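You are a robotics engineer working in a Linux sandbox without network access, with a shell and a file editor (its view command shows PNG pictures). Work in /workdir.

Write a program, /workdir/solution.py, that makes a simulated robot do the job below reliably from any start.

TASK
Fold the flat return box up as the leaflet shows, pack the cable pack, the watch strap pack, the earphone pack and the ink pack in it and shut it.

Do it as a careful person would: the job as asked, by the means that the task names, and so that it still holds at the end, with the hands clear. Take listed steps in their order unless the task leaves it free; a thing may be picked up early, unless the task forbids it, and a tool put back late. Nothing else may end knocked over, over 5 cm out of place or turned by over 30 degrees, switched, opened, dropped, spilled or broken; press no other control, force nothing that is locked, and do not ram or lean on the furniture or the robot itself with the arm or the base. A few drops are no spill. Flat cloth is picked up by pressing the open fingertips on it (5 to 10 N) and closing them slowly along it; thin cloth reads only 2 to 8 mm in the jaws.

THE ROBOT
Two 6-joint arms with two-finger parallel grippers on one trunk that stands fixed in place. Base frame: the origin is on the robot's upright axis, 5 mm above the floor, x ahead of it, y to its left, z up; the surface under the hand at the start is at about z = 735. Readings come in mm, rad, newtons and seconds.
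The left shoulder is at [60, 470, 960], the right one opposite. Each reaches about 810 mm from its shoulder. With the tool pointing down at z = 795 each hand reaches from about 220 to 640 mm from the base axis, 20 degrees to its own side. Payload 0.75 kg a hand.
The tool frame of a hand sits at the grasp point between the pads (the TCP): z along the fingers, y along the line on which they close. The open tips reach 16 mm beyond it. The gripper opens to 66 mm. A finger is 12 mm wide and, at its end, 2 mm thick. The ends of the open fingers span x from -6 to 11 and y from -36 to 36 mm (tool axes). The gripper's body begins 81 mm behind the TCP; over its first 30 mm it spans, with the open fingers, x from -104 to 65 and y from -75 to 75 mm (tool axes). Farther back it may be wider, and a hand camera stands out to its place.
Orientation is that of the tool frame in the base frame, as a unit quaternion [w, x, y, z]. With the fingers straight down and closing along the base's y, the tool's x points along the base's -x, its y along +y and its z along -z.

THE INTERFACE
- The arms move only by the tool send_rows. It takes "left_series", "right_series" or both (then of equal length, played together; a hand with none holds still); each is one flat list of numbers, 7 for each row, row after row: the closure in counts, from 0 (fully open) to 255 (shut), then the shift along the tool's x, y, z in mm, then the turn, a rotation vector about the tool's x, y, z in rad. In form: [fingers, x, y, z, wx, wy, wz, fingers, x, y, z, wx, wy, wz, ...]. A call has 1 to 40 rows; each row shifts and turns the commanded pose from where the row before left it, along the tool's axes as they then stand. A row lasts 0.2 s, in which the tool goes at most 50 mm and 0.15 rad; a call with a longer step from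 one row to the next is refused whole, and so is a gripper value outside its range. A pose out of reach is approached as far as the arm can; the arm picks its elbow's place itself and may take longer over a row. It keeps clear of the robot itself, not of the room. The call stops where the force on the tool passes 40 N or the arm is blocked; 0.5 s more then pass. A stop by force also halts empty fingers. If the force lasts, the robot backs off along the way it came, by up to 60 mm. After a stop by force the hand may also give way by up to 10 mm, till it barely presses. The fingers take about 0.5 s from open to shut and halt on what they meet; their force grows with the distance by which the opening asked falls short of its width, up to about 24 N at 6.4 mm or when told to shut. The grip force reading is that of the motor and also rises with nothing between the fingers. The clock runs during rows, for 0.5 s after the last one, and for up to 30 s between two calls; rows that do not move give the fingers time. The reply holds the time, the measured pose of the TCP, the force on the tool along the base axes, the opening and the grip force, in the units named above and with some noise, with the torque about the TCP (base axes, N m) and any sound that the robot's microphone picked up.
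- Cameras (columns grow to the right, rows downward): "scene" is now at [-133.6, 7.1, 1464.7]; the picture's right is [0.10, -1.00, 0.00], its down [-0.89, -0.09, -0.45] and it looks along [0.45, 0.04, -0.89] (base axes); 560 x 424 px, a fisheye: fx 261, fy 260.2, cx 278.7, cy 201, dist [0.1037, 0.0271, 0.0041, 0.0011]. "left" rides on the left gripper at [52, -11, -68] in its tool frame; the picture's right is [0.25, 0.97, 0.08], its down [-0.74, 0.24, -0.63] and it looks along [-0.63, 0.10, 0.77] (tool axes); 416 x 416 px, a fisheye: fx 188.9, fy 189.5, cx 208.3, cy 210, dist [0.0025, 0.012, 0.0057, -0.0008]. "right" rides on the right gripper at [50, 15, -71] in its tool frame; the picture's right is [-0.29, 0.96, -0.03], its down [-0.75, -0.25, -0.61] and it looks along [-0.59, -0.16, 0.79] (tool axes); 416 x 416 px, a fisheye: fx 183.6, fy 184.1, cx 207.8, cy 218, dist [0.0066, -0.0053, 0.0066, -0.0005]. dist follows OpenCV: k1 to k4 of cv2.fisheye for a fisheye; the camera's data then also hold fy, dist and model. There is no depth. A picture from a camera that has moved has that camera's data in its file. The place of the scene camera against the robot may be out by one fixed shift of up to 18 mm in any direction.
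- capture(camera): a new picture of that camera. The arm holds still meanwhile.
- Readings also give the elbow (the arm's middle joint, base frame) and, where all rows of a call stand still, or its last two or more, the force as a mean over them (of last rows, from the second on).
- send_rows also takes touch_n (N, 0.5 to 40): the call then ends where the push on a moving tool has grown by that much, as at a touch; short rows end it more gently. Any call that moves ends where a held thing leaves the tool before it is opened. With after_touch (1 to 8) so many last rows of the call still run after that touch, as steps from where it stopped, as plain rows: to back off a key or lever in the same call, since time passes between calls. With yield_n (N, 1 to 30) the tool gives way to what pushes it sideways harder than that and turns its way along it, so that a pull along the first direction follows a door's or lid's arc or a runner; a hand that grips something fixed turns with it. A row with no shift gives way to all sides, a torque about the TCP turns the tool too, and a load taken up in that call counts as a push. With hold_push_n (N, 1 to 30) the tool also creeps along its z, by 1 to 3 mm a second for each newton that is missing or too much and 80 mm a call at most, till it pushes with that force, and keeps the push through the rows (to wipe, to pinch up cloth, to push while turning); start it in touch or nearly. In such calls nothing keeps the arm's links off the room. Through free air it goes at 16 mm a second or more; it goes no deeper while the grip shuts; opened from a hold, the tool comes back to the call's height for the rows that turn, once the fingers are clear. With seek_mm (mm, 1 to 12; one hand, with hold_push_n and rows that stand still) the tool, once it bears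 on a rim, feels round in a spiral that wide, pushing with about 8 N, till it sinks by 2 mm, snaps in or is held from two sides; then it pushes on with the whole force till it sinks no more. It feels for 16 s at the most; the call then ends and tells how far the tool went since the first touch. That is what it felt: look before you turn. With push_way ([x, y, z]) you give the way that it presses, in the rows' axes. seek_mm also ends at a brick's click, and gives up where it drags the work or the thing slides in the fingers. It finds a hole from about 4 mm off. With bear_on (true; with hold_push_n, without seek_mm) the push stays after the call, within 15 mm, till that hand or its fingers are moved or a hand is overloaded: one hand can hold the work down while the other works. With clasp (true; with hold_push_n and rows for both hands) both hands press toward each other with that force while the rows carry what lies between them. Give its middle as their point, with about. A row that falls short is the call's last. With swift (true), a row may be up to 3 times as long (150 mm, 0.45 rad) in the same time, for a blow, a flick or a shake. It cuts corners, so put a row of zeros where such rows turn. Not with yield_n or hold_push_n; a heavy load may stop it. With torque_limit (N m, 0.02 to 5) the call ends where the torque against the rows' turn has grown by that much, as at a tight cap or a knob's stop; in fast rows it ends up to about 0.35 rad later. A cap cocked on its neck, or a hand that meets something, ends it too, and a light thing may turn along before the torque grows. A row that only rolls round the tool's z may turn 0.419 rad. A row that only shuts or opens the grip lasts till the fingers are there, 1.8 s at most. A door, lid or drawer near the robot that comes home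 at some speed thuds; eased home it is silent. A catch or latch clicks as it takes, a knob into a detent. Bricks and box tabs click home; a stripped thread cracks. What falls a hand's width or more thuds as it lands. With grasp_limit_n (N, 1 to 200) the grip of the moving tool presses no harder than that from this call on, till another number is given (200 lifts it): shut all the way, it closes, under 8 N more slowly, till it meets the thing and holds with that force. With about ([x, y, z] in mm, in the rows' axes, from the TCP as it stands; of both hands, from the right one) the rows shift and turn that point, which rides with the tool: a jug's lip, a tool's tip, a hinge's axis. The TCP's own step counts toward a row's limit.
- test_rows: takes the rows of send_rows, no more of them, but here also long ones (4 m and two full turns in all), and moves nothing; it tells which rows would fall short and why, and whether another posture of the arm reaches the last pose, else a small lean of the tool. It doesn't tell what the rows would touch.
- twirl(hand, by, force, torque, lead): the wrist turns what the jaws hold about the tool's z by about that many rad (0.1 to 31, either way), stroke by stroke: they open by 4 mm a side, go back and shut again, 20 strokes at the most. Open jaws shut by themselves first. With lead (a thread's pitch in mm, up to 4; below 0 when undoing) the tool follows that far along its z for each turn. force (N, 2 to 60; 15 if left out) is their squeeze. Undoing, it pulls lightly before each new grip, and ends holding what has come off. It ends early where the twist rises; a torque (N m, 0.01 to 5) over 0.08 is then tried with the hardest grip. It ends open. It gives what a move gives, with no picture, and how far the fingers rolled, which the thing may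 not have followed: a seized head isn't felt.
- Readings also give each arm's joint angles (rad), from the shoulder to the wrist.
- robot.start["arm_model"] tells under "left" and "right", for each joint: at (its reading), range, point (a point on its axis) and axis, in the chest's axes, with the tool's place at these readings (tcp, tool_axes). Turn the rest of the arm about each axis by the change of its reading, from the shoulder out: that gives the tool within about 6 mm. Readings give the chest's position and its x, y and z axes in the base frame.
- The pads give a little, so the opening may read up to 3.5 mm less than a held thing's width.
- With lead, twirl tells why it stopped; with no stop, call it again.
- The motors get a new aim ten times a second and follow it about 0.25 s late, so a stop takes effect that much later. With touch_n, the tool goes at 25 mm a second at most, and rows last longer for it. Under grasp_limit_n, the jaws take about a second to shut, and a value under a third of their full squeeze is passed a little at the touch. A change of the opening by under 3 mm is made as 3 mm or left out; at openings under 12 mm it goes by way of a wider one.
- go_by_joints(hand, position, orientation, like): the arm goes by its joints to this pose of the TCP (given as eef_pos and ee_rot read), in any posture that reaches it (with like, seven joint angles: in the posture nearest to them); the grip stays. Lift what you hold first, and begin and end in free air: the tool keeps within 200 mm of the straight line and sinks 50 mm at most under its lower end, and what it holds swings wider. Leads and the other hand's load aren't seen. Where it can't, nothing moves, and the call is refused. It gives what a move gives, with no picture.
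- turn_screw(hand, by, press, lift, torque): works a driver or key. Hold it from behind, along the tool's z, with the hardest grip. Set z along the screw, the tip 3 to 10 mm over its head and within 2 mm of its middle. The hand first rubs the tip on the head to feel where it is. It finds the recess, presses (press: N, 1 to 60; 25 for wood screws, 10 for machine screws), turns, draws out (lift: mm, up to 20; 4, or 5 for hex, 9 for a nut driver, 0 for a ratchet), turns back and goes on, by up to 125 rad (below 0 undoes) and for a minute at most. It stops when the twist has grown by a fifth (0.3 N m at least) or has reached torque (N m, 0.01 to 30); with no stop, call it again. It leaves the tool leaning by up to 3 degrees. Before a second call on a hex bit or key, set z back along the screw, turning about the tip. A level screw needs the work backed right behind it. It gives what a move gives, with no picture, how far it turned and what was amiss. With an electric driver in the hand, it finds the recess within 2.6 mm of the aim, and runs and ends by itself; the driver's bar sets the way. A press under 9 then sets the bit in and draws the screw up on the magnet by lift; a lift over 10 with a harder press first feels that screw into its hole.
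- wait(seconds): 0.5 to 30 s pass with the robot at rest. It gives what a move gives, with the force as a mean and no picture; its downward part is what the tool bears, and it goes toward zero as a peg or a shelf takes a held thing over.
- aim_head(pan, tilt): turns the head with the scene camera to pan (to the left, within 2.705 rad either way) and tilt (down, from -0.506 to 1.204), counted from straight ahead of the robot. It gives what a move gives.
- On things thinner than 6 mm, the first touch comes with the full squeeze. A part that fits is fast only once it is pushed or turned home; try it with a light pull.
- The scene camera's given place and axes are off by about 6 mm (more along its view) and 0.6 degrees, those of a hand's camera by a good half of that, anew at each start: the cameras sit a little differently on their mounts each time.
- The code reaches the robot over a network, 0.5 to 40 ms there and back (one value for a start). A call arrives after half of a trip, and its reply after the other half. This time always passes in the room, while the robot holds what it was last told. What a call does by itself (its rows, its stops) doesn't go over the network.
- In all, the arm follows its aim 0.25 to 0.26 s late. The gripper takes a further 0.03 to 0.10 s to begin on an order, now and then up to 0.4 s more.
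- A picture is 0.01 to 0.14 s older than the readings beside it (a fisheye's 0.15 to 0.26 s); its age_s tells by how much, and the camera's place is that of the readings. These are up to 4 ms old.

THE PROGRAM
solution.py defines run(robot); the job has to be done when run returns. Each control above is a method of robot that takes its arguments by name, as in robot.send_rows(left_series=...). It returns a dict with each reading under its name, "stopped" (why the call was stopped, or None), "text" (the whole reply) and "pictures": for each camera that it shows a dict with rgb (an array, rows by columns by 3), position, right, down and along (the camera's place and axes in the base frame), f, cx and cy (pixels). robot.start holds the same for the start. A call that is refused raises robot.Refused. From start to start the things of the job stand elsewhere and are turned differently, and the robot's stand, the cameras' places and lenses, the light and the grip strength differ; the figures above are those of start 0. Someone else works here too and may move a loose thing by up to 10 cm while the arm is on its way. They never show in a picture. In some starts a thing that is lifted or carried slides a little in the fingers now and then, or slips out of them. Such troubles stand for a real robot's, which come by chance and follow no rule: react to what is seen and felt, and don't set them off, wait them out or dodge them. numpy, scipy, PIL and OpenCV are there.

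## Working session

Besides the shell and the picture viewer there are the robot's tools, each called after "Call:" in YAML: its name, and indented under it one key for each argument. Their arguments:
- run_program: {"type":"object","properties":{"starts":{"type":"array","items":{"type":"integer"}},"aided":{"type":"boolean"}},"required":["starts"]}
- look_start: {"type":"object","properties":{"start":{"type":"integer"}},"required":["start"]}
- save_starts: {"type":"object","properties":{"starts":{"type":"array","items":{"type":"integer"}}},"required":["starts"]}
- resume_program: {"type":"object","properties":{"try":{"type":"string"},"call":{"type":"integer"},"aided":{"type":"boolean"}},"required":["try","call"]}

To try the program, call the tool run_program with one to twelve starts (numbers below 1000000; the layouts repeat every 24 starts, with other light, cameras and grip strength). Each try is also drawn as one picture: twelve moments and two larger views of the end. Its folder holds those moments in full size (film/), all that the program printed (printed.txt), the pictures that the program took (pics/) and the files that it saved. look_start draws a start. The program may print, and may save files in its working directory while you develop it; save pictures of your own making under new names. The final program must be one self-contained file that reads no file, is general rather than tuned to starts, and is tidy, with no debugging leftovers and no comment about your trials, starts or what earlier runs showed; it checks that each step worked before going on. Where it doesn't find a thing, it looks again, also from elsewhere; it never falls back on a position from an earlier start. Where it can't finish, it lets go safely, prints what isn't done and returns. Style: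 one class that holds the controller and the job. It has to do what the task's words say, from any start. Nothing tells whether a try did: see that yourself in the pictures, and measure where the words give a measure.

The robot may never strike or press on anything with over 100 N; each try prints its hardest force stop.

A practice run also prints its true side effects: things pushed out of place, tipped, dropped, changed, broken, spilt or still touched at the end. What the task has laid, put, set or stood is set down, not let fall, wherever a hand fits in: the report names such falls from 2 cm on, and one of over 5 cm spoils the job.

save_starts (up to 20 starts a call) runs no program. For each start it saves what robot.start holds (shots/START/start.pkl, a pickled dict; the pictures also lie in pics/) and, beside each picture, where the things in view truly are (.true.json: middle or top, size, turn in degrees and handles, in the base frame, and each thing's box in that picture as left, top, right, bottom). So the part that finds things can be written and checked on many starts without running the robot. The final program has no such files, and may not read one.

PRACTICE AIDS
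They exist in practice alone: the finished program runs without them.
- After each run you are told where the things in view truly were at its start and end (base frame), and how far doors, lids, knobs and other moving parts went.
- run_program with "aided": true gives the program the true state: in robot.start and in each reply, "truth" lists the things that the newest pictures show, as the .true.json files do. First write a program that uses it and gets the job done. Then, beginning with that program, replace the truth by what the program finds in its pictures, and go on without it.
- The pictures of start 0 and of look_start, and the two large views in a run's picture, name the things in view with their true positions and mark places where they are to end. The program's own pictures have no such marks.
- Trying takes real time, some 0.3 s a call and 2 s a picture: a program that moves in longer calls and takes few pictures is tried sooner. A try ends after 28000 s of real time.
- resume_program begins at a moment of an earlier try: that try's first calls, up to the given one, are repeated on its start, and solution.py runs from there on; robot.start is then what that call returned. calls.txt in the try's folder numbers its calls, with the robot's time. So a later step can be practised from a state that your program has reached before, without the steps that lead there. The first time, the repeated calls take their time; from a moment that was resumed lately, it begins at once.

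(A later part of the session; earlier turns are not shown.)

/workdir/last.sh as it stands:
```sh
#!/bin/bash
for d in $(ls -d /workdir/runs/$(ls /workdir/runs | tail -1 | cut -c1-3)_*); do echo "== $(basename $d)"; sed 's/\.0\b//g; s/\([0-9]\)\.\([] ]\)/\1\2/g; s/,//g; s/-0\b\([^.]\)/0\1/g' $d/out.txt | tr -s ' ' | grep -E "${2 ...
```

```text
truly, at the end (base frame, mm): flat return box inside top [431.0, -305.0, 739.0], turned -123.0 degrees; earphone pack middle [429.0, -347.0, 749.0], turned -35.0 degrees; ink pack middle [432.0, -256.0, 750.0], turned 150.0 degrees; flat return box right lid wing middle [390.0, -374.0, 766.0], turned to 94.9 degrees (shut 90.0, open 0.0); flat return box right side middle [382.0, -376.0, 760.0], turned to 89.3 degrees (shut 90.0, open 0.0); flat return box lid middle [436.0, -308.0, 782.0], turned to 93.0 degrees (shut 90.0, open 0.0); goods tray middle [352.0, 140.0, 742.0], turned 89.0 degrees; flat return box wall top middle [375.0, -268.0, 783.0], turned to 90.0 degrees (shut 90.0, open 0.0); flat return box lid flap middle [381.0, -272.0, 764.0], turned to 85.3 degrees (shut 90.0, open 0.0); flat return box inner wall middle [378.0, -270.0, 761.0], turned to 90.3 degrees (shut 90.0, open 0.0); flat return box front wall middle [372.0, -266.0, 760.0], turned to 89.4 degrees (shut 90.0, open 0.0); flat return box left side middle [478.0, -231.0, 760.0], turned to 89.3 degrees (shut 90.0, open 0.0); red t-shirt middle [595.0, 387.0, 773.0], its own corners (two of the hem, then the upper outer ends) [[528.0, 391.0, 742.0], [589.0, 386.0, 742.0], [632.0, 298.0, 743.0], [537.0, 447.0, 741.0]], the middle of its top edge [698.0, 366.0, 742.0], 19% lying open; returns basket middle [604.0, 379.0, 768.0], turned -88.0 degrees
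truly, parts that move: flat return box front wall turns from 90 (shut) to 0 (open) degrees: -0 at the start, -0.1 to 90.7 on the way, 89.4 at the end; flat return box right side turns from 90 (shut) to 0 (open) degrees: 0 at the start, 0 to 146.8 on the way, 89.3 at the end; flat return box wall top turns from 90 (shut) to 0 (open) degrees: -0 at the start, -0 to 90.3 on the way, 90 at the end; flat return box right front ear turns from 90 (shut) to 0 (open) degrees: -0 at the start, -24.8 to 153.2 on the way, 89.6 at the end; flat return box inner wall turns from 90 (shut) to 0 (open) degrees: 0 at the start, 0 to 124.9 on the way, 90.3 at the end; flat return box back wall turns from 90 (shut) to 0 (open) degrees: -0 at the start, -1.5 to 90.6 on the way, 87.2 at the end; flat return box left side turns from 90 (shut) to 0 (open) degrees: 0 at the start, 0 to 145.8 on the way, 89.3 at the end; flat return box right back ear turns from 90 (shut) to 0 (open) degrees: 0 at the start, -25.3 to 153.1 on the way, 89.3 at the end

start 178: the program ran to its end; ended at 1212 s after 571 calls; force stops 0; side effects: none; picture: runs/163_start178/film.png
truly, at the start (base frame, mm): flat return box middle [336.0, -281.0, 734.0], turned -57.0 degrees; cable pack middle [353.0, 91.0, 745.0], turned 114.0 degrees; flat return box inside top [337.0, -280.0, 736.0], turned -57.0 degrees; watch strap pack middle [392.0, 7.0, 746.0], turned 148.0 degrees; earphone pack middle [290.0, 37.0, 746.0], turned -76.0 degrees; ink pack middle [322.0, -28.0, 746.0], turned -178.0 degrees; goods tray middle [339.0, 31.0, 739.0], turned -66.0 degrees; flat return box left lid wing middle [434.0, -100.0, 734.0], turned to 0.0 degrees (shut 90.0, open 0.0); flat return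 box left back ear middle [353.0, -140.0, 734.0], turned to 0.0 degrees (shut 90.0, open 0.0); flat return box right side middle [395.0, -373.0, 734.0], turned to 0.0 degrees (shut 90.0, open 0.0); flat return box right back ear middle [471.0, -323.0, 734.0], turned to 0.0 degrees (shut 90.0, open 0.0); flat return box right front ear middle [315.0, -424.0, 734.0], turned to -0.0 degrees (shut 90.0, open 0.0); flat return box left side middle [277.0, -189.0, 734.0], turned to 0.0 degrees (shut 90.0, open 0.0); flat return box back wall middle [413.0, -231.0, 734.0], turned to -0.0 degrees (shut 90.0, open 0.0); flat return box front wall middle [258.0, -331.0, 734.0], turned to -0.0 degrees (shut 90.0, open 0.0); flat return box lid middle [486.0, -185.0, 734.0], turned to 0.0 degrees (shut 90.0, open 0.0)
truly, at the end (base frame, mm): flat return box middle [431.0, -313.0, 734.0], turned -122.0 degrees; cable pack middle [475.0, -297.0, 744.0], turned 148.0 degrees; flat return box inside top [433.0, -314.0, 736.0], turned -122.0 degrees; earphone pack middle [433.0, -366.0, 745.0], turned -32.0 degrees; ink pack middle [434.0, -269.0, 746.0], turned -32.0 degrees; flat return box right lid wing middle [392.0, -384.0, 761.0], turned to 92.8 degrees (shut 90.0, open 0.0); flat return box right side middle [385.0, -387.0, 757.0], turned to 89.3 degrees (shut 90.0, open 0.0); flat return box right back ear middle [454.0, -400.0, 757.0], turned to 89.3 degrees (shut 90.0, open 0.0); flat return box lid middle [437.0, -317.0, 778.0], turned to 93.6 degrees (shut 90.0, open 0.0); flat return box wall top middle [376.0, -278.0, 779.0], turned to 90.4 degrees (shut 90.0, open 0.0); flat return box lid flap middle [382.0, -282.0, 759.0], turned to 84.4 degrees (shut 90.0,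 open 0.0); flat return box back wall middle [491.0, -351.0, 757.0], turned to 87.3 degrees (shut 90.0, open 0.0); flat return box inner wall middle [378.0, -280.0, 757.0], turned to 90.1 degrees (shut 90.0, open 0.0); flat return box front wall middle [373.0, -276.0, 757.0], turned to 89.4 degrees (shut 90.0, open 0.0); flat return box left back ear middle [520.0, -297.0, 757.0], turned to 89.4 degrees (shut 90.0, open 0.0); flat return box left lid wing middle [478.0, -249.0, 762.0], turned to 101.0 degrees (shut 90.0, open 0.0)
truly, parts that move: flat return box left lid wing turns from 90 (shut) to 0 (open) degrees: 0 at the start, 0 to 172 on the way, 101 at the end; flat return box left back ear turns from 90 (shut) to 0 (open) degrees: 0 at the start, -24.3 to 154.5 on the way, 89.4 at the end; flat return box right side turns from 90 (shut) to 0 (open) degrees: 0 at the start, 0 to 144.8 on the way, 89.3 at the end; flat return box right back ear turns from 90 (shut) to 0 (open) degrees: 0 at the start, -19.8 to 152.4 on the way, 89.3 at the end; flat return box right front ear turns from 90 (shut) to 0 (open) degrees: -0 at the start, -19.4 to 152.9 on the way, 89.6 at the end; flat return box left side turns from 90 (shut) to 0 (open) degrees: 0 at the start, 0 to 146.4 on the way, 89.5 at the end; flat return box back wall turns from 90 (shut) to 0 (open) degrees: -0 at the start, -0.7 to 90.6 on the way, 87.3 at the end; flat return box front wall turns from 90 (shut) to 0 (open) degrees: -0 at the start, -0.1 to 90.7 on the way, 89.4 at the end

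start 179: the program ran to its end; ended at 1229 s after 590 calls; force stops 0; side effects: none; picture: runs/163_start179/film.png
truly, at the start (base frame, mm): flat return box middle [479.0, -306.0, 748.0], turned 177.0 degrees; cable pack middle [332.0, 94.0, 759.0], turned -20.0 degrees; flat return box inside top [479.0, -308.0, 749.0], turned 177.0 degrees; watch strap pack middle [416.0, 81.0, 758.0], turned -173.0 degrees; earphone pack middle [422.0, -19.0, 759.0], turned -144.0 degrees; ink pack middle [342.0, -33.0, 760.0], turned 140.0 degrees; goods tray middle [373.0, 42.0, 752.0], turned 5.0 degrees; flat return box right front ear middle [376.0, -205.0, 748.0], turned to -0.0 degrees (shut 90.0, open 0.0); flat return box right side middle [370.0, -299.0, 748.0], turned to 0.0 degrees (shut 90.0, open 0.0); flat return box inner wall middle [487.0, -163.0, 748.0], turned to 0.0 degrees (shut 90.0, open 0.0); flat return box front wall middle [484.0, -214.0, 748.0], turned to -0.0 degrees (shut 90.0, open 0.0); flat return box wall top middle [486.0, -188.0, 748.0], turned to -0.0 degrees (shut 90.0, open 0.0); flat return box right back ear middle [364.0, -390.0, 748.0], turned to 0.0 degrees (shut 90.0, open 0.0); flat return box back wall middle [473.0, -397.0, 748.0], turned to -0.0 degrees (shut 90.0, open 0.0); flat return box left front ear middle [593.0, -218.0, 748.0], turned to -0.0 degrees (shut 90.0, open 0.0); flat return box right lid wing middle [369.0, -481.0, 748.0], turned to 0.0 degrees (shut 90.0, open 0.0)
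truly, at the end (base frame, mm): flat return box middle [416.0, -296.0, 748.0], turned -123.0 degrees; cable pack middle [454.0, -282.0, 758.0], turned 148.0 degrees; flat return box inside top [417.0, -297.0, 749.0], turned -123.0 degrees; earphone pack middle [417.0, -346.0, 758.0], turned -32.0 degrees; ink pack middle [417.0, -245.0, 759.0], turned -32.0 degrees; flat return box right lid wing middle [377.0, -365.0, 776.0], turned to 101.1 degrees (shut 90.0, open 0.0); flat return box right side middle [369.0, -369.0, 770.0], turned to 89.9 degrees (shut 90.0, open 0.0); flat return box right back ear middle [438.0, -383.0, 770.0], turned to 89.4 degrees (shut 90.0, open 0.0); flat return box lid middle [422.0, -300.0, 793.0], turned to 92.7 degrees (shut 90.0, open 0.0); flat return box wall top middle [360.0, -260.0, 793.0], turned to 89.8 degrees (shut 90.0, open 0.0); flat return box back wall middle [475.0, -334.0, 770.0], turned to 87.2 degrees (shut 90.0, open 0.0); flat return box lid flap middle [366.0, -265.0, 775.0], turned to 85.3 degrees (shut 90.0, open 0.0); flat return box inner wall middle [363.0, -262.0, 770.0], turned to 90.8 degrees (shut 90.0, open 0.0); flat return box front wall middle [357.0, -259.0, 770.0], turned to 89.4 degrees (shut 90.0, open 0.0); flat return box left back ear middle [504.0, -280.0, 770.0], turned to 89.3 degrees (shut 90.0, open 0.0); goods tray middle [372.0, 45.0, 752.0], turned 4.0 degrees
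truly, parts that move: flat return box right front ear turns from 90 (shut) to 0 (open) degrees: -0 at the start, -27.9 to 154 on the way, 89.6 at the end; flat return box right side turns from 90 (shut) to 0 (open) degrees: 0 at the start, 0 to 146.4 on the way, 89.9 at the end; flat return box inner wall turns from 90 (shut) to 0 (open) degrees: 0 at the start, 0 to 128.1 on the way, 90.8 at the end; flat return box front wall turns from 90 (shut) to 0 (open) degrees: -0 at the start, -0.1 to 90.6 on the way, 89.4 at the end; flat return box wall top turns from 90 (shut) to 0 (open) degrees: -0 at the start, -2.4 to 89.8 on the way, 89.8 at the end; flat return box right back ear turns from 90 (shut) to 0 (open) degrees: 0 at the start, -27.9 to 156.7 on the way, 89.4 at the end; flat return box back wall turns from 90 (shut) to 0 (open) degrees: -0 at the start, -1.6 to 90.6 on the way, 87.2 at the end; flat return box left front ear turns from 90 (shut) to 0 (open) degrees: -0 at the start, -25.5 to 159.4 on the way, 89.6 at the end

start 180: the program ran to its end; ended at 1207 s after 574 calls; force stops 0; side effects: none; picture: runs/163_start180/film.png
truly, at the start (base frame, mm): flat return box middle [344.0, -212.0, 739.0], turned 178.0 degrees; cable pack middle [387.0, 178.0, 751.0], turned 19.0 degrees; flat return box inside top [344.0, -214.0, 740.0], turned 178.0 degrees; watch strap pack middle [409.0, 99.0, 750.0], turned 111.0 degrees; earphone pack middle [281.0, 157.0, 752.0], turned 93.0 degrees; ink pack middle [289.0, 90.0, 750.0], turned 150.0 degrees; flat return box front wall middle [348.0, -121.0, 739.0], turned to -0.0 degrees (shut 90.0, open 0.0); flat return box left side middle [453.0, -216.0, 739.0], turned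 to 0.0 degrees (shut 90.0, open 0.0); flat return box back wall middle [341.0, -304.0, 739.0], turned to -0.0 degrees (shut 90.0, open 0.0); flat return box wall top middle [349.0, -95.0, 739.0], turned to -0.0 degrees (shut 90.0, open 0.0); flat return box right side middle [235.0, -209.0, 739.0], turned to 0.0 degrees (shut 90.0, open 0.0); flat return box left back ear middle [450.0, -307.0, 739.0], turned to 0.0 degrees (shut 90.0, open 0.0); flat return box left front ear middle [457.0, -122.0, 739.0], turned to -0.0 degrees (shut 90.0, open 0.0); flat return box inner wall middle [349.0, -69.0, 739.0], turned to 0.0 degrees (shut 90.0, open 0.0); flat return box right back ear middle [232.0, -300.0, 739.0], turned to 0.0 degrees (shut 90.0, open 0.0); flat return box right front ear middle [239.0, -114.0, 739.0], turned to -0.0 degrees (shut 90.0, open 0.0)
truly, at the end (base frame, mm): flat return box middle [434.0, -312.0, 739.0], turned -122.0 degrees; cable pack middle [472.0, -304.0, 750.0], turned 148.0 degrees; flat return box inside top [436.0, -313.0, 740.0], turned -122.0 degrees; earphone pack middle [434.0, -363.0, 751.0], turned 148.0 degrees; ink pack middle [435.0, -264.0, 749.0], turned 148.0 degrees; flat return box right lid wing middle [395.0, -382.0, 767.0], turned to 96.0 degrees (shut 90.0, open 0.0); flat return box right side middle [388.0, -386.0, 762.0], turned to 89.4 degrees (shut 90.0, open 0.0); flat return box right back ear middle [457.0, -399.0, 762.0], turned to 89.3 degrees (shut 90.0, open 0.0); flat return box lid middle [440.0, -316.0, 784.0], turned to 92.7 degrees (shut 90.0, open 0.0); goods tray middle [329.0, 146.0, 743.0], turned -82.0 degrees; flat return box wall top middle [379.0, -277.0, 784.0], turned to 90.1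 degrees (shut 90.0, open 0.0); flat return box lid flap middle [385.0, -281.0, 766.0], turned to 85.3 degrees (shut 90.0, open 0.0); flat return box back wall middle [494.0, -350.0, 762.0], turned to 87.2 degrees (shut 90.0, open 0.0); flat return box inner wall middle [381.0, -279.0, 762.0], turned to 90.4 degrees (shut 90.0, open 0.0); flat return box front wall middle [376.0, -275.0, 762.0], turned to 89.4 degrees (shut 90.0, open 0.0); flat return box left side middle [481.0, -239.0, 762.0], turned to 89.3 degrees (shut 90.0, open 0.0)
truly, parts that move: flat return box front wall turns from 90 (shut) to 0 (open) degrees: -0 at the start, -0.1 to 90.6 on the way, 89.4 at the end; flat return box left side turns from 90 (shut) to 0 (open) degrees: 0 at the start, 0 to 145.1 on the way, 89.3 at the end; flat return box back wall turns from 90 (shut) to 0 (open) degrees: -0 at the start, -0.8 to 90.6 on the way, 87.2 at the end; flat return box wall top turns from 90 (shut) to 0 (open) degrees: -0 at the start, -0 to 90.2 on the way, 90.1 at the end; flat return box right side turns from 90 (shut) to 0 (open) degrees: 0 at the start, 0 to 146.7 on the way, 89.4 at the end; flat return box left back ear turns from 90 (shut) to 0 (open) degrees: 0 at the start, -25.3 to 153.7 on the way, 89.3 at the end; flat return box left front ear turns from 90 (shut) to 0 (open) degrees: -0 at the start, -25.3 to 152.9 on the way, 89.6 at the end; flat return box inner wall turns from 90 (shut) to 0 (open) degrees: 0 at the start, -0.1 to 125.5 on the way, 90.4 at the end

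start 181: the program ran to its end; ended at 1223 s after 593 calls; force stops 0; side effects: none; picture: runs/163_start181/film.png
truly, at the start (base frame, mm): flat return box middle [371.0, -246.0, 739.0], turned -159.0 degrees; cable pack middle [409.0, 113.0, 750.0], turned 127.0 degrees; flat return box inside top [372.0, -247.0, 740.0], turned -159.0 degrees; watch strap pack middle [423.0, 23.0, 750.0], turned 12.0 degrees; earphone pack middle [312.0, 121.0, 750.0], turned -93.0 degrees; ink pack middle [324.0, 24.0, 751.0], turned -60.0 degrees; flat return box left side middle [473.0, -206.0, 739.0], turned to 0.0 degrees (shut 90.0, open 0.0); flat return box left back ear middle [506.0, -291.0, 739.0], turned to 0.0 degrees (shut 90.0, open 0.0); flat return box back wall middle [405.0, -331.0, 739.0], turned to -0.0 degrees (shut 90.0, open 0.0); flat return box left front ear middle [439.0, -118.0, 739.0], turned to -0.0 degrees (shut 90.0, open 0.0); flat return box front wall middle [338.0, -160.0, 739.0], turned to -0.0 degrees (shut 90.0, open 0.0); flat return box wall top middle [329.0, -136.0, 739.0], turned to -0.0 degrees (shut 90.0, open 0.0); flat return box left lid wing middle [529.0, -378.0, 739.0], turned to 0.0 degrees (shut 90.0, open 0.0); flat return box lid middle [436.0, -412.0, 739.0], turned to 0.0 degrees (shut 90.0, open 0.0); flat return box inner wall middle [319.0, -112.0, 739.0], turned to 0.0 degrees (shut 90.0, open 0.0); flat return box right side middle [270.0, -285.0, 739.0], turned to 0.0 degrees (shut 90.0, open 0.0)
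truly, at the end (base frame, mm): flat return box middle [414.0, -310.0, 739.0], turned -123.0 degrees; flat return box inside top [416.0, -311.0, 740.0], turned -123.0 degrees; ink pack middle [416.0, -260.0, 749.0], turned -33.0 degrees; flat return box right lid wing middle [375.0, -378.0, 767.0], turned to 101.0 degrees (shut 90.0, open 0.0); flat return box right side middle [367.0, -382.0, 761.0], turned to 89.2 degrees (shut 90.0, open 0.0); flat return box lid middle [420.0, -314.0, 784.0], turned to 92.7 degrees (shut 90.0, open 0.0); flat return box wall top middle [359.0, -274.0, 784.0], turned to 89.9 degrees (shut 90.0, open 0.0); flat return box lid flap middle [366.0, -278.0, 766.0], turned to 85.3 degrees (shut 90.0, open 0.0); flat return box inner wall middle [362.0, -275.0, 762.0], turned to 90.7 degrees (shut 90.0, open 0.0); flat return box front wall middle [356.0, -272.0, 761.0], turned to 89.4 degrees (shut 90.0, open 0.0); goods tray middle [366.0, 63.0, 743.0], turned -87.0 degrees; flat return box left side middle [462.0, -237.0, 761.0], turned to 89.2 degrees (shut 90.0, open 0.0); red t-shirt middle [614.0, 334.0, 774.0], its own corners (two of the hem, then the upper outer ends) [[546.0, 332.0, 743.0], [608.0, 333.0, 743.0], [659.0, 249.0, 743.0], [550.0, 389.0, 742.0]], the middle of its top edge [719.0, 323.0, 743.0], 19% lying open; returns basket middle [624.0, 327.0, 771.0], turned -83.0 degrees
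truly, parts that move: flat return box left side turns from 90 (shut) to 0 (open) degrees: 0 at the start, 0 to 145.9 on the way, 89.2 at the end; flat return box left back ear turns from 90 (shut) to 0 (open) degrees: 0 at the start, -22.8 to 153.2 on the way, 89.4 at the end; flat return box back wall turns from 90 (shut) to 0 (open) degrees: -0 at the start, -0.9 to 90.6 on the way, 87.2 at the end; flat return box left front ear turns from 90 (shut) to 0 (open) degrees: -0 at the start, -22.4 to 152.6 on the way, 89.6 at the end; flat return box front wall turns from 90 (shut) to 0 (open) degrees: -0 at the start, -0.1 to 90.6 on the way, 89.4 at the end; flat return box wall top turns from 90 (shut) to 0 (open) degrees: -0 at the start, -0.2 to 89.9 on the way, 89.9 at the end; flat return box left lid wing turns from 90 (shut) to 0 (open) degrees: 0 at the start, 0 to 158.7 on the way, 88.4 at the end; flat return box lid turns from 90 (shut) to 0 (open) degrees: 0 at the start, -2.7 to 92.8 on the way, 92.7 at the end

start 182: the program ran to its end; ended at 1164 s after 559 calls; force stops 0; side effects: none; picture: runs/163_start182/film.png
truly, at the start (base frame, mm): flat return box middle [364.0, -229.0, 738.0], turned -98.0 degrees; cable pack middle [422.0, 74.0, 750.0], turned -147.0 degrees; flat return box inside top [365.0, -229.0, 739.0], turned -98.0 degrees; watch strap pack middle [429.0, 170.0, 748.0], turned 34.0 degrees; earphone pack middle [325.0, 81.0, 750.0], turned 2.0 degrees; ink pack middle [356.0, 170.0, 750.0], turned -15.0 degrees; goods tray middle [390.0, 128.0, 742.0], turned -104.0 degrees; flat return box left side middle [380.0, -121.0, 738.0], turned to 0.0 degrees (shut 90.0, open 0.0); flat return box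 back wall middle [454.0, -242.0, 738.0], turned to -0.0 degrees (shut 90.0, open 0.0); flat return box left back ear middle [470.0, -134.0, 738.0], turned to 0.0 degrees (shut 90.0, open 0.0); flat return box front wall middle [273.0, -215.0, 738.0], turned to -0.0 degrees (shut 90.0, open 0.0); flat return box left front ear middle [286.0, -107.0, 738.0], turned to -0.0 degrees (shut 90.0, open 0.0); flat return box wall top middle [247.0, -211.0, 738.0], turned to -0.0 degrees (shut 90.0, open 0.0); flat return box inner wall middle [222.0, -208.0, 738.0], turned to 0.0 degrees (shut 90.0, open 0.0); flat return box right side middle [348.0, -337.0, 738.0], turned to 0.0 degrees (shut 90.0, open 0.0); flat return box lid middle [540.0, -255.0, 738.0], turned to 0.0 degrees (shut 90.0, open 0.0)
truly, at the end (base frame, mm): cable pack middle [473.0, -286.0, 748.0], turned -32.0 degrees; flat return box inside top [433.0, -301.0, 739.0], turned -123.0 degrees; earphone pack middle [430.0, -347.0, 749.0], turned 144.0 degrees; ink pack middle [431.0, -253.0, 749.0], turned 150.0 degrees; flat return box right lid wing middle [392.0, -370.0, 766.0], turned to 95.8 degrees (shut 90.0, open 0.0); flat return box right side middle [385.0, -373.0, 760.0], turned to 89.2 degrees (shut 90.0, open 0.0); flat return box right back ear middle [454.0, -388.0, 760.0], turned to 89.3 degrees (shut 90.0, open 0.0); flat return box lid middle [438.0, -304.0, 783.0], turned to 92.8 degrees (shut 90.0, open 0.0); flat return box wall top middle [376.0, -264.0, 783.0], turned to 89.3 degrees (shut 90.0, open 0.0); flat return box back wall middle [491.0, -338.0, 760.0], turned to 87.2 degrees (shut 90.0, open 0.0); flat return box lid flap middle [383.0, -269.0, 764.0], turned to 85.2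 degrees (shut 90.0, open 0.0); goods tray middle [386.0, 128.0, 742.0], turned -105.0 degrees; flat return box inner wall middle [379.0, -266.0, 761.0], turned to 91.3 degrees (shut 90.0, open 0.0); flat return box front wall middle [374.0, -263.0, 760.0], turned to 89.4 degrees (shut 90.0, open 0.0); flat return box left back ear middle [521.0, -284.0, 760.0], turned to 89.3 degrees (shut 90.0, open 0.0); flat return box left lid wing middle [480.0, -234.0, 766.0], turned to 93.2 degrees (shut 90.0, open 0.0)
truly, parts that move: flat return box left side turns from 90 (shut) to 0 (open) degrees: 0 at the start, 0 to 146 on the way, 89.2 at the end; flat return box back wall turns from 90 (shut) to 0 (open) degrees: -0 at the start, -0.8 to 90.6 on the way, 87.2 at the end; flat return box left back ear turns from 90 (shut) to 0 (open) degrees: 0 at the start, -27.9 to 153 on the way, 89.3 at the end; flat return box front wall turns from 90 (shut) to 0 (open) degrees: -0 at the start, -0.1 to 90.7 on the way, 89.4 at the end; flat return box left front ear turns from 90 (shut) to 0 (open) degrees: -0 at the start, -27.9 to 152.6 on the way, 89.6 at the end; flat return box wall top turns from 90 (shut) to 0 (open) degrees: -0 at the start, -2.2 to 89.3 on the way, 89.3 at the end; flat return box inner wall turns from 90 (shut) to 0 (open) degrees: 0 at the start, -0.2 to 126.6 on the way, 91.3 at the end; flat return box right side turns from 90 (shut) to 0 (open) degrees: 0 at the start, 0 to 147.4 on the way, 89.2 at the end

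start 183: the program ran to its end; ended at 1187 s after 572 calls; force stops 0; side effects: none; picture: runs/163_start183/film.png
truly, at the start (base frame, mm): flat return box middle [514.0, -287.0, 733.0], turned 164.0 degrees; cable pack middle [388.0, 28.0, 744.0], turned -94.0 degrees; flat return box inside top [514.0, -289.0, 734.0], turned 164.0 degrees; watch strap pack middle [411.0, -47.0, 744.0], turned 36.0 degrees; earphone pack middle [528.0, -51.0, 744.0], turned -101.0 degrees; ink pack middle [496.0, 40.0, 745.0], turned -151.0 degrees; flat return box right side middle [409.0, -256.0, 733.0], turned to 0.0 degrees (shut 90.0, open 0.0); flat return box right back ear middle [384.0, -343.0, 733.0], turned to 0.0 degrees (shut 90.0, open 0.0); flat return box right front ear middle [436.0, -166.0, 733.0], turned to -0.0 degrees (shut 90.0, open 0.0); flat return box back wall middle [488.0, -375.0, 733.0], turned to -0.0 degrees (shut 90.0, open 0.0); flat return box front wall middle [540.0, -199.0, 733.0], turned to -0.0 degrees (shut 90.0, open 0.0); flat return box wall top middle [547.0, -174.0, 733.0], turned to -0.0 degrees (shut 90.0, open 0.0); flat return box inner wall middle [555.0, -150.0, 733.0], turned to 0.0 degrees (shut 90.0, open 0.0); flat return box right lid wing middle [368.0, -433.0, 733.0], turned to 0.0 degrees (shut 90.0, open 0.0); flat return box left side middle [619.0, -318.0, 733.0], turned to 0.0 degrees (shut 90.0, open 0.0); flat return box lid middle [463.0, -458.0, 733.0], turned to 0.0 degrees (shut 90.0, open 0.0)
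truly, at the end (base frame, mm): flat return box inside top [433.0, -304.0, 734.0], turned -122.0 degrees; earphone pack middle [428.0, -351.0, 744.0], turned -35.0 degrees; ink pack middle [432.0, -245.0, 744.0], turned -30.0 degrees; flat return box right lid wing middle [392.0, -371.0, 764.0], turned to 101.0 degrees (shut 90.0, open 0.0); flat return box right side middle [385.0, -376.0, 755.0], turned to 89.2 degrees (shut 90.0, open 0.0); flat return box right back ear middle [454.0, -390.0, 755.0], turned to 89.3 degrees (shut 90.0, open 0.0); flat return box lid middle [437.0, -307.0, 781.0], turned to 90.4 degrees (shut 90.0, open 0.0); flat return box wall top middle [376.0, -267.0, 778.0], turned to 87.7 degrees (shut 90.0, open 0.0); flat return box lid flap middle [383.0, -272.0, 765.0], turned to 88.6 degrees (shut 90.0, open 0.0); flat return box inner wall middle [379.0, -269.0, 756.0], turned to 91.4 degrees (shut 90.0, open 0.0); flat return box front wall middle [373.0, -265.0, 755.0], turned to 89.3 degrees (shut 90.0, open 0.0); flat return box left back ear middle [520.0, -286.0, 755.0], turned to 89.3 degrees (shut 90.0, open 0.0); flat return box left lid wing middle [478.0, -237.0, 764.0], turned to 94.6 degrees (shut 90.0, open 0.0); flat return box left side middle [478.0, -229.0, 755.0], turned to 89.3 degrees (shut 90.0, open 0.0); goods tray middle [467.0, -13.0, 737.0], turned 95.0 degrees
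truly, parts that move: flat return box right side turns from 90 (shut) to 0 (open) degrees: 0 at the start, 0 to 147.6 on the way, 89.2 at the end; flat return box right back ear turns from 90 (shut) to 0 (open) degrees: 0 at the start, -31.9 to 152.2 on the way, 89.3 at the end; flat return box right front ear turns from 90 (shut) to 0 (open) degrees: -0 at the start, -31.9 to 154.2 on the way, 89.6 at the end; flat return box back wall turns from 90 (shut) to 0 (open) degrees: -0 at the start, -0.8 to 90.6 on the way, 87 at the end; flat return box front wall turns from 90 (shut) to 0 (open) degrees: -0 at the start, -0.1 to 90.7 on the way, 89.3 at the end; flat return box wall top turns from 90 (shut) to 0 (open) degrees: -0 at the start, -0 to 89.2 on the way, 87.7 at the end; flat return box inner wall turns from 90 (shut) to 0 (open) degrees: 0 at the start, -0.1 to 127.6 on the way, 91.4 at the end; flat return box right lid wing turns from 90 (shut) to 0 (open) degrees: 0 at the start, 0 to 172 on the way, 101 at the end
```

```bash
cd /workdir; ./last.sh 14 'finish|FAIL|BAD|>> [0-9]+ send stopped.*(force|block)|: [a-z]|TIGHT' | grep -v 'LEFT$\|click click\|TIGHT None' | cut -c1-150
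```

```text
== 163_start172
watch strap pack: it slipped from the fingers
MARK 574 finish 1167
== 163_start173
watch strap pack: it slipped from the fingers
MARK 606 finish 1243
== 163_start174
 >> 109 send stopped in row 18 (right hand): the force on the tool passed its limit at 40 N (the readings are from after the stop)
cable pack: a finger is blocked
MARK 577 finish 1187
== 163_start175
 >> 262 send stopped in row 5 (left hand): the force on the tool passed its limit at 40 N (the readings are from after the stop)
front wall: a hand ran into something
 >> 592 send stopped in row 1 (right hand): the force on the tool passed its limit at 46 N (the readings are from after the stop)
lid: a hand ran into something
MARK 657 finish 1342
== 163_start176
 BAD 266 survey 50/44
MARK 591 finish 1205
== 163_start177
MARK 568 finish 1154
== 163_start178
right side: it slipped from the fingers
MARK 571 finish 1212
== 163_start179
MARK 590 finish 1228
== 163_start180
MARK 574 finish 1206
== 163_start181
MARK 593 finish 1223
== 163_start182
MARK 559 finish 1164
== 163_start183
MARK 572 finish 1186
```

View /workdir/runs/163_start175/film.png

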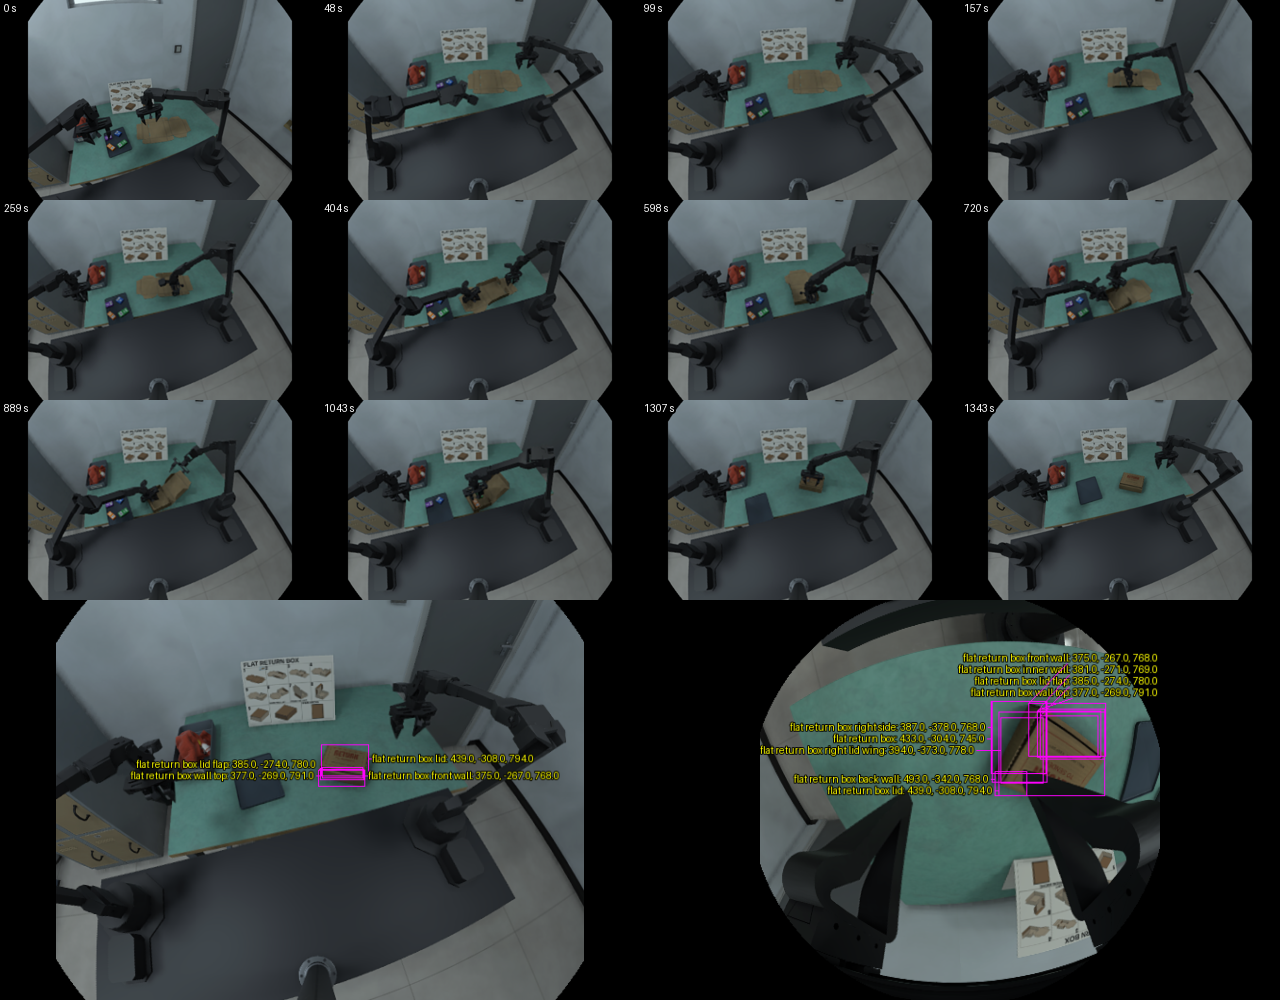

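```bash
cd /workdir && cat src/2_sight.py
```

```text
    # ---------------------------------------------------------------- the box in the pictures

    def trace_outlines(self):
        """Points along each panel's edges, their outward normals, and a map of the flat blank."""
        points, normals, owners, inner = [], [], [], []
        self.flat = np.zeros((len(NAMES), 1200, 600), np.uint8)
        for index, panel in enumerate(PANELS.values()):
            cv2.fillPoly(self.flat[index], [np.int32(np.round((panel.outline + (150, 300)) * 2))], 1)
            for a, b in zip(panel.outline, np.roll(panel.outline, -1, 0)):
                count = int(norm(b - a) / 5) + 1
                points += [vec(*(a + (b - a) * k / count), 0) for k in range(count)]
                normals += [unit(vec(b[1] - a[1], a[0] - b[0], 0))] * count
                owners += [index] * count
                inner += [k > 0 for k in range(count)]
        self.edge, self.outward, self.owner, self.mid_edge = map(np.array, (points, normals, owners, inner))
        self.moved_by = np.eye(len(NAMES), dtype=bool)
        for index, name in enumerate(NAMES[1:], 1):
            self.moved_by[index] |= self.moved_by[NAMES.index(PANELS[name].parent)]

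    @staticmethod
    def frames(state):
        """For each panel, the turn and shift that take it from the flat blank to where it is."""
        turns, shifts = [turn(UP, state[BOX_YAW])], [state[BOX_X:BOX_YAW]]
        for name, slot in FOLD.items():
            parent, hinge, out, _ = PANELS[name]
            fold, index = turn(vec(out[1], -out[0], 0), state[slot]), NAMES.index(parent)
            turns.append(turns[index] @ fold)
            shifts.append(shifts[index] + turns[index] @ (hinge - fold @ hinge))
        return np.array(turns), np.array(shifts)

    def outline(self, state, offset):
        turns, shifts = self.frames(state)
        return np.einsum("nij,nj->ni", turns[self.owner], self.edge + offset) + shifts[self.owner]

    def box_height(self):
        return self.outline(self.state, CARD * UP)[:, 2].max() - self.state[BOX_Z]

    def capture(self, camera):
        """A picture, with its pixels sorted into card, table and neither."""
        picture = dict(self.call("capture", camera=camera)["pictures"][camera], camera=camera)
        left, _, right = np.linalg.svd(np.c_[picture["right"], picture["down"], picture["along"]])
        picture["mount"] = np.array(picture["position"]), left @ right
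        if camera != SCENE:
            picture["joints"] = self.joints(camera)
            tip, axes = self.chain(camera, picture["joints"])[:2]
            picture["mount"] = axes.T @ (picture["position"] - tip), axes.T @ left @ right
        return self.sort_pixels(picture)

    def sort_pixels(self, picture):
        """Card is warmer than the table; a camera's first picture of the flat blank shows by how much."""
        red, green, blue = cv2.split(cv2.GaussianBlur(picture["rgb"].astype(np.float32), (0, 0), .7) + 3)
        warmth, yellow = np.log(red / green), np.log(green / blue)
        if picture["camera"] not in self.hues:
            pixels = self.pixels(picture, self.origin() + grid(220, 8), self.state)
            warm, gold, light = (sample(image, pixels) for image in (warmth, yellow, green))
            lit = light > .6 * np.percentile(light, 90)
            card = warm > np.percentile(warm[lit], (8, 92)) @ (.2, .8)
            table = warm < np.percentile(warm[lit], (8, 92)) @ (.7, .3)
            self.hues[picture["camera"]] = [np.median(values) for values in
                                            (warm[lit & table], warm[lit & card], gold[lit & card], light[lit & table])]
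        table_warmth, card_warmth, card_yellow, usual = self.hues[picture["camera"]]
        share = (warmth - table_warmth) / (card_warmth - table_warmth)
        light = np.median(np.append(green[(share < .33) & (green > .5 * usual)], usual))
        picture["table"] = np.float32((share < .33) & (green > .33 * light))
        picture["card"] = np.float32((share > .75) & (share < 1.6) & (yellow > card_yellow - .12) & (red > .21 * usual))
        picture["tableness"] = (green - red * np.exp(-card_warmth)) / (light * (1 - np.exp(table_warmth - card_warmth)))
        picture["evidence"] = picture["card"] * self.over_table(picture) - picture["table"]
        picture.update(warmth=warmth - card_warmth, yellow=yellow - card_yellow, light=green / light)
        return picture

    def over_table(self, picture):
        """The pixels that can't show the floor in front of the table, which may look like card."""
        place, axes = self.camera(picture, self.state)
        rows, columns = np.indices(picture["card"].shape)
        angles = np.dstack([columns - picture["cx"], rows - picture["cy"]]) / picture["f"]
        rays = np.dstack([unit(angles) * np.sin(norm(angles))[..., None], np.cos(norm(angles))]) @ axes.T
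        return rays @ np.cross(vec(SURE_TABLE, 0, self.state[BOX_Z]) - place, EY) > 0

    def camera(self, picture, state):
        """Where a picture was truly taken from, and the camera's axes."""
        errors = state[SLOTS[picture["camera"]]]
        place, axes = picture["mount"][0] + errors[-6:-3], rotation(errors[-3:]) @ picture["mount"][1]
        if picture["camera"] == SCENE:
            return place, axes
        tip, tool_axes = self.forward(picture["camera"], picture["joints"], errors)
        return tip + tool_axes @ place, tool_axes @ axes

    def pixels(self, picture, points, state):
        place, axes = self.camera(picture, state)
        return project(picture, (points - place) @ axes)

    def silhouette(self, picture, state):
        corners = np.int32(8 * self.pixels(picture, self.outline(state, CARD / 2 * UP), state).clip(-2000, 2000))
        mask = np.zeros(picture["card"].shape, np.uint8)
        for index in range(len(NAMES)):
            cv2.fillPoly(mask, [corners[self.owner == index]], 1, shift=3)
        return mask

    def overlap(self, pictures, state):
        """Card less table under the box's silhouette; a pixel of the scene covers more than one of a hand."""
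        return sum(picture["evidence"][self.silhouette(picture, state) > 0].sum() / (4 if picture["camera"] == SCENE else 12)
                   for picture in pictures)

    def hidden(self, place, points, state):
        """Whether the sight lines through some points meet the box."""
        hit = np.zeros(len(points), bool)
        for flat, axes, shift in zip(self.flat, *self.frames(state)):
            eye, rays = (place - shift) @ axes, (points - place) @ axes
            for level in (0, CARD / 2, CARD):
                reach = (level - eye[2]) / (rays[:, 2] + 1e-9)
                x, y = np.int32(np.clip((eye[:2] + rays[:, :2] * reach[:, None] + (150, 300)) * 2 + .5, 0, (599, 1199))).T
                hit |= (flat[y, x] > 0) & (reach > 0)
        return hit

    def contour(self, picture, state):
        """The edge points on the silhouette: their panels, places, pixels, outward ways and slopes."""
        place, axes = self.camera(picture, state)
        turns = self.frames(state)[0][self.owner]
        middle = self.outline(state, CARD / 2 * UP)
        outward = np.einsum("nij,nj->ni", turns, self.outward)
        across = unit(np.cross(np.cross(turns[:, :, 2], outward), middle - place))
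        across *= np.sign(np.sum(across * outward, 1))[:, None]
        points = middle + CARD / 2 * turns[:, :, 2] * np.sign(np.sum(across * turns[:, :, 2], 1))[:, None]
        pixel_size = norm(points - place)[:, None] / picture["f"]
        keep = self.mid_edge & (unit(points - place) @ axes[:, 2] > .35)
        for clearance in (.7 + 0 * pixel_size, 3 * pixel_size):
            keep[keep] = ~self.hidden(place, (points + across * clearance)[keep], state)
        points, across = points[keep], across[keep]
        pixels = project(picture, (points - place) @ axes)
        along = project(picture, (points + np.cross(across, unit(points - place)) - place) @ axes) - pixels
        ways = unit(along[:, ::-1] * (1, -1))
        scale = np.sum((project(picture, (points + across - place) @ axes) - pixels) * ways, 1)[:, None]
        return self.owner[keep], points, pixels, ways * np.sign(scale), across * np.abs(scale)

    @staticmethod
    def find_edges(picture, pixels, ways, reach):
        """How far out from each pixel card gives way to table, and where it does so at all."""
        offsets = np.arange(-reach - 2.5, reach + 2.6, .5)
        lines = pixels[:, None] + offsets[:, None] * ways[:, None]
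        card, table, level = (sample(picture[kind], lines) for kind in ("card", "table", "tableness"))
        rise = (level[:, 7:-3] - level[:, 3:-7]) * (card[:, :-10] > .5) * (table[:, 10:] > .5)
        best = np.argmax(rise / (1 + (offsets[5:-5] / reach) ** 2), 1)
        rows = np.arange(len(pixels))
        weights = np.diff(level[rows[:, None], best[:, None] + np.arange(11)]).clip(1e-4) ** 2
        return offsets[best] + weights @ (np.arange(10) / 2 + .25) / weights.sum(1), rise[rows, best] > .12

    def sightings(self, picture, state, reach):
        """Misses of the silhouette in pixels, and their slopes by the state and by the camera's pose."""
        owners, points, pixels, ways, slopes = self.contour(picture, state)
        misses, found = self.find_edges(picture, pixels, ways, reach)
        owners, points, slopes = owners[found], points[found], slopes[found]
        place, axes = self.camera(picture, state)
        by_camera = -np.c_[slopes, np.cross(points - place, slopes)]
        by_state = np.zeros((len(points), len(state)))
        for slot in range(len(state))[SLOTS[picture["camera"]]]:
            new_place, new_axes = self.camera(picture, state + 1e-5 * np.eye(len(state))[slot])
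            by_state[:, slot] = by_camera @ np.r_[new_place - place, rotation_vector(new_axes @ axes.T)] / 1e-5
        by_state[:, BOX_X:BOX_YAW] = slopes
        for index, (panel, axes, shift) in enumerate(zip(PANELS.values(), *self.frames(state))):
            axis = axes @ np.cross(panel.out, UP) if panel.parent else UP
            swing = np.cross(points - shift - axes @ panel.hinge, slopes) @ np.radians(axis)
            by_state[:, BOX_YAW + index] = swing * self.moved_by[owners, index]
        return misses[found], by_state, by_camera * [.3, .3, .3, .0015, .0015, .0015]

    def refine(self, pictures, state):
        """An iterated Kalman update by the silhouette's edges; each picture's pose may be off a little."""
        size, extra = len(state), 6 * len(pictures)
        prior = np.eye(size + extra)
        prior[:size, :size] = np.linalg.inv(self.doubt)
        for reach in (12, 8, 5, 3, 3):
            misses, slopes = [], []
            for index, picture in enumerate(pictures):
                miss, by_state, by_pose = self.sightings(picture, state, reach)
                misses.append(miss)
                slopes.append(np.c_[by_state, np.kron(np.eye(len(pictures))[index], by_pose)])
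            misses, slopes = np.concatenate(misses), np.concatenate(slopes)
            pull = prior @ np.r_[self.state - state, np.zeros(extra)]
            step = np.zeros(size + extra)
            for tolerance in .5 + .4 * reach * .65 ** np.arange(9):
                weighted = slopes.T / (1 + ((misses - slopes @ step) / tolerance) ** 2) ** 2 / .8 ** 2
                step = np.linalg.solve(prior + weighted @ slopes, pull + weighted @ misses)
            state = state + step[:size]
        return state, np.linalg.inv(prior + weighted @ slopes)[:size, :size]

    def agreement(self, pictures, state):
        """How many points of the silhouette the pictures confirm, and how many they contradict."""
        confirmed = contradicted = 0
        for picture in pictures:
            pixels, ways = self.contour(picture, state)[2:4]
            misses, found = self.find_edges(picture, pixels, ways, 3)
            confirmed += np.sum(found & (np.abs(misses) < 1.5))
            inside, outside = (sample(picture["evidence"], pixels + out * ways) for out in (-3, 3))
            covered = sample(np.float32(self.silhouette(picture, state)), pixels - 5 * ways) > .9
            contradicted += np.sum(covered & (inside < -.5) | (outside > .5))
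        return confirmed, contradicted

    def search(self, picture):
        """The place and turn, anywhere on the table, at which the box fits a picture best."""
        places = vec(*TABLE, self.state[BOX_Z]) + grid(520, 5)
        evidence = sample(picture["evidence"], self.pixels(picture, places, self.state))
        around = self.pixels(picture, self.origin() + grid(320, 5), self.state)
        found = []
        for yaw in range(-268, 92, 4):
            state = self.state.copy()
            state[BOX_YAW] = yaw
            shadow = sample(np.float32(self.silhouette(picture, state)), around)
            fit = cv2.filter2D(evidence, -1, shadow, borderType=cv2.BORDER_CONSTANT)
            state[BOX_X:BOX_YAW] = places.reshape(-1, 3)[fit.argmax()]
            found.append((fit.max(), state))
        return max(found, key=lambda pair: pair[0])[1]

    def update(self, pictures, guesses, spreads):
        """Fits the estimate to pictures from some guesses, and keeps the best fit if the pictures bear it out.

        Two angles of a panel can give the same silhouette, so the one nearer to what is expected is preferred.
        """
        fits = [self.refine(pictures, climb(lambda trial: self.overlap(pictures, trial), guess, spreads)) for guess in guesses]
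        scores = np.dot([self.agreement(pictures, state) for state, _ in fits], (1, -3))
        best = np.argmax(scores - [.3 * np.abs(state - self.state)[BOX_YAW + 1:].sum() for state, _ in fits])
        if scores[best] >= 25:
            self.state, self.doubt = fits[best]
        return scores[best] >= 25

    def viewpoint(self, station, heading, pitch, bank=0):
        """The aim that puts a hand's camera at a station; at a pitch of 45 its free view is straight down."""
        ahead, left = vec(cos(heading), sin(heading), 0), vec(-sin(heading), cos(heading), 0)
        axes = leaning(left, ahead * pitch + left * bank)
        return Aim(station - axes @ CAMERA, axes, WIDE)

    def within_reach(self, hand, point, radius):
        out = (point - self.shoulder[hand]) * (1, 1, 0)
        return point - unit(out) * max(0, norm(out) - radius)

    def overlook(self, hand, target, distance):
        """Moves a hand, as little as may be, to where its camera looks down on a target."""
        def score(aim):
            return min(.12, self.ease(hand, [aim])) - .02 * norm(self.inverse(hand, aim) - self.wanted[hand])

        stations = {heading: target + distance * vec(-.3 * cos(heading), -.3 * sin(heading), 1) for heading in range(0, 360, 15)}
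        aims = [self.viewpoint(self.within_reach(hand, station, 560), heading, 25) for heading, station in stations.items()]
        self.play({hand: self.travel(hand, max(aims, key=score))})

    def find_box(self):
        self.call("aim_head", pan=-.3, tilt=1.0)
        self.park(*HANDS)
        self.state[BOX_X:BOX_Z] = TABLE
        for _ in range(3):
            picture = self.capture(SCENE)
            self.state = self.search(picture)
            if self.update([picture], [self.state], DRIFT):
                return
        raise RuntimeError("the flat box isn't to be seen")

    def calibrate(self, hand):
        """Finds an arm's errors from pictures of the flat blank in many postures."""
        under = self.within_reach(hand, self.place(20 * EY), 430 if hand == RIGHT else 520)
        outline = self.outline(self.state, ZERO)
        aims = []
        for heading in range(0, 360, 10):
            station = under + (215 + 25 * cos(13 * heading)) * UP
            aim = self.viewpoint(station, heading, 18 + 20 * sin(11 * heading), 22 * cos(7 * heading))
            in_view = unit(outline - station) @ aim.axes @ vec(-sin(45), 0, cos(45)) > cos(48)
            if in_view.mean() > .5 and self.ease(hand, [aim]) > .07:
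                aims.append(aim)
        require(len(aims) >= 4, f"the {hand} camera gets no view of the box")
        aims.sort(key=lambda aim: self.inverse(hand, aim)[5])
        fitted = 0
        for index in np.unique(np.linspace(0, len(aims) - 1, 10).round().astype(int)):
            self.play({hand: self.travel(hand, aims[index])})
            fitted += self.update([self.capture(hand)], [self.state], DRIFT)
        require(fitted >= 4, f"the {hand} camera doesn't find the box")
        self.park(hand)
        self.update([self.capture(SCENE)], [self.state], {})

    def scan(self, pictures, state, names):
        """The state with each of some folds at the angle, of all that it can have, that fits best."""
        state = climb(lambda trial: self.overlap(pictures, trial), state, DRIFT)
        for slot in [FOLD[name] for name in names if name != "wall top"]:
            trials = [state + change * np.eye(len(state))[slot] for change in range(-136, 137, 8)
                      if -50 < state[slot] + change < 125]
            state = max(trials, key=lambda trial: self.overlap(pictures, trial) - norm(trial - state) / 8)
        return state

    def glance(self, *cameras):
        """Finds the box's place anew without moving a hand."""
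        for slot, spread in DRIFT.items():
            self.doubt[slot, slot] += spread ** 2
        return self.update([self.capture(camera) for camera in cameras], [self.state], DRIFT)

    def survey(self, folds=(), focus=ZERO):
        """Finds the box and its folds anew; `folds` holds the angles expected of those just worked on."""
        spreads, before = dict(DRIFT), self.state.copy()
        for name, angle in dict(folds).items():
            self.state[FOLD[name]], spreads[FOLD[name]] = angle, 2 if name == "wall top" else 12
        self.doubt[BOX_YAW + 1:] = self.doubt[:, BOX_YAW + 1:] = 0
        for slot in (*DRIFT, *FOLD.values()):
            self.doubt[slot, slot] += spreads.get(slot, .8 if abs(self.state[slot]) > 5 else .3) ** 2
        for attempt in range(3):
            self.overlook(RIGHT, self.place(focus), 150 + max(45, self.box_height()) + 60 * attempt)
            pictures = [self.capture(RIGHT)]
            guesses = [self.state, before, self.scan(pictures, self.state, folds)] if folds else [self.state]
            if self.update(pictures, guesses, spreads):
                return
            self.park(RIGHT)
            pictures.append(self.capture(SCENE))
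            spreads.update({slot: 12 for slot in FOLD.values() if attempt})
            for slot in spreads:
                self.doubt[slot, slot] += 30 ** 2
            guesses = [self.scan(pictures, guess, FOLD if attempt else folds) for guess in (self.state, self.search(pictures[1]))]
            if self.update(pictures, guesses, spreads):
                return
        raise RuntimeError("the box isn't to be made out")

    # ---------------------------------------------------------------- the tray and the packs in the pictures

    def find_tray(self):
        """The rectangle along which the table darkens most, how clear each side is, and the picture."""
        self.park(*HANDS)
        picture = self.capture(SCENE)
        places = vec(400, 60, self.state[BOX_Z] + TRAY_HEIGHT / 2) + grid(420, 3)[32:-32]
        shade = sample((.9 - picture["light"].clip(.63, .9)) / .27, self.pixels(picture, places, self.state))
        tray, drops = find_rectangle(shade, places, TRAY if self.tray is None else self.tray[4:], 12)
        require(drops.mean() > .3, "the tray isn't to be seen")
        return tray, drops, picture

    def footprint(self, picture, pack, around, reach):
        """The rectangle near a place that shows a pack's colour at its foot and at its top, and how clear it is."""
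        colour = np.dstack([picture["warmth"], picture["yellow"]]) - GREY
        along, across = colour @ unit(vec(*pack.colour)), colour @ unit(vec(-pack.colour[1], pack.colour[0]))
        bright = picture["light"] * np.exp(np.maximum(colour[..., 0], -colour[..., 1]).clip(0))
        share = ((along - .5 * np.abs(across)) / norm(pack.colour)).clip(0, 1) * bright.clip(0, 1)
        places = vec(*around[:2], self.state[BOX_Z]) + grid(reach + 50, 1.5)
        label = cv2.getStructuringElement(cv2.MORPH_ELLIPSE, (37, 37))
        levels = [cv2.morphologyEx(sample(share, self.pixels(picture, places + height * UP, self.state)), cv2.MORPH_CLOSE, label)
                  for height in (10, 21)]
        block, drops = find_rectangle(np.minimum(*levels), places, pack.size, 4)
        return block, np.sort(drops)[:2].mean()

    def recognise(self, picture, pack, around, reach):
        """Like `footprint`, but where glare washes the colour out, by the print seen on the pack before."""
        def marks(places):
            pixels = self.pixels(picture, places + 18 * UP, self.state)
            top = np.dstack([sample(layer, pixels) for layer in layers])
            top = cv2.GaussianBlur(top, (0, 0), 1) - cv2.GaussianBlur(top, (0, 0), 4)
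            top[::2] += .01  # a blank area would match anything
            return top

        layers = .8 * np.log(picture["light"], dtype=np.float32), picture["warmth"], picture["yellow"]
        block, clearness = self.footprint(picture, pack, around, reach)
        best, face, size = self.faces.get(pack, (.2, None, None))
        if clearness > best:
            x, y = np.int32(32.5 - block[4:] / 3)
            self.faces[pack] = clearness, marks(block[:3] + grid(45, 1.5) @ turn(UP, block[3]).T)[x:-x, y:-y], block[4:]
        if clearness > .2 or face is None:
            return block, clearness
        found = []
        for yaw in range(0, 360, 5):
            places = vec(*around[:2], block[2]) + grid(reach + 40, 1.5) @ turn(UP, yaw).T
            _, fit, _, (y, x) = cv2.minMaxLoc(cv2.matchTemplate(marks(places), face, cv2.TM_CCOEFF_NORMED))
            found.append((fit, vec(*places[x + len(face) // 2, y + face.shape[1] // 2], yaw, *size)))
        fit, match = max(found, key=lambda pair: pair[0])
        return (match, .15) if fit > .7 else (block, clearness)
```

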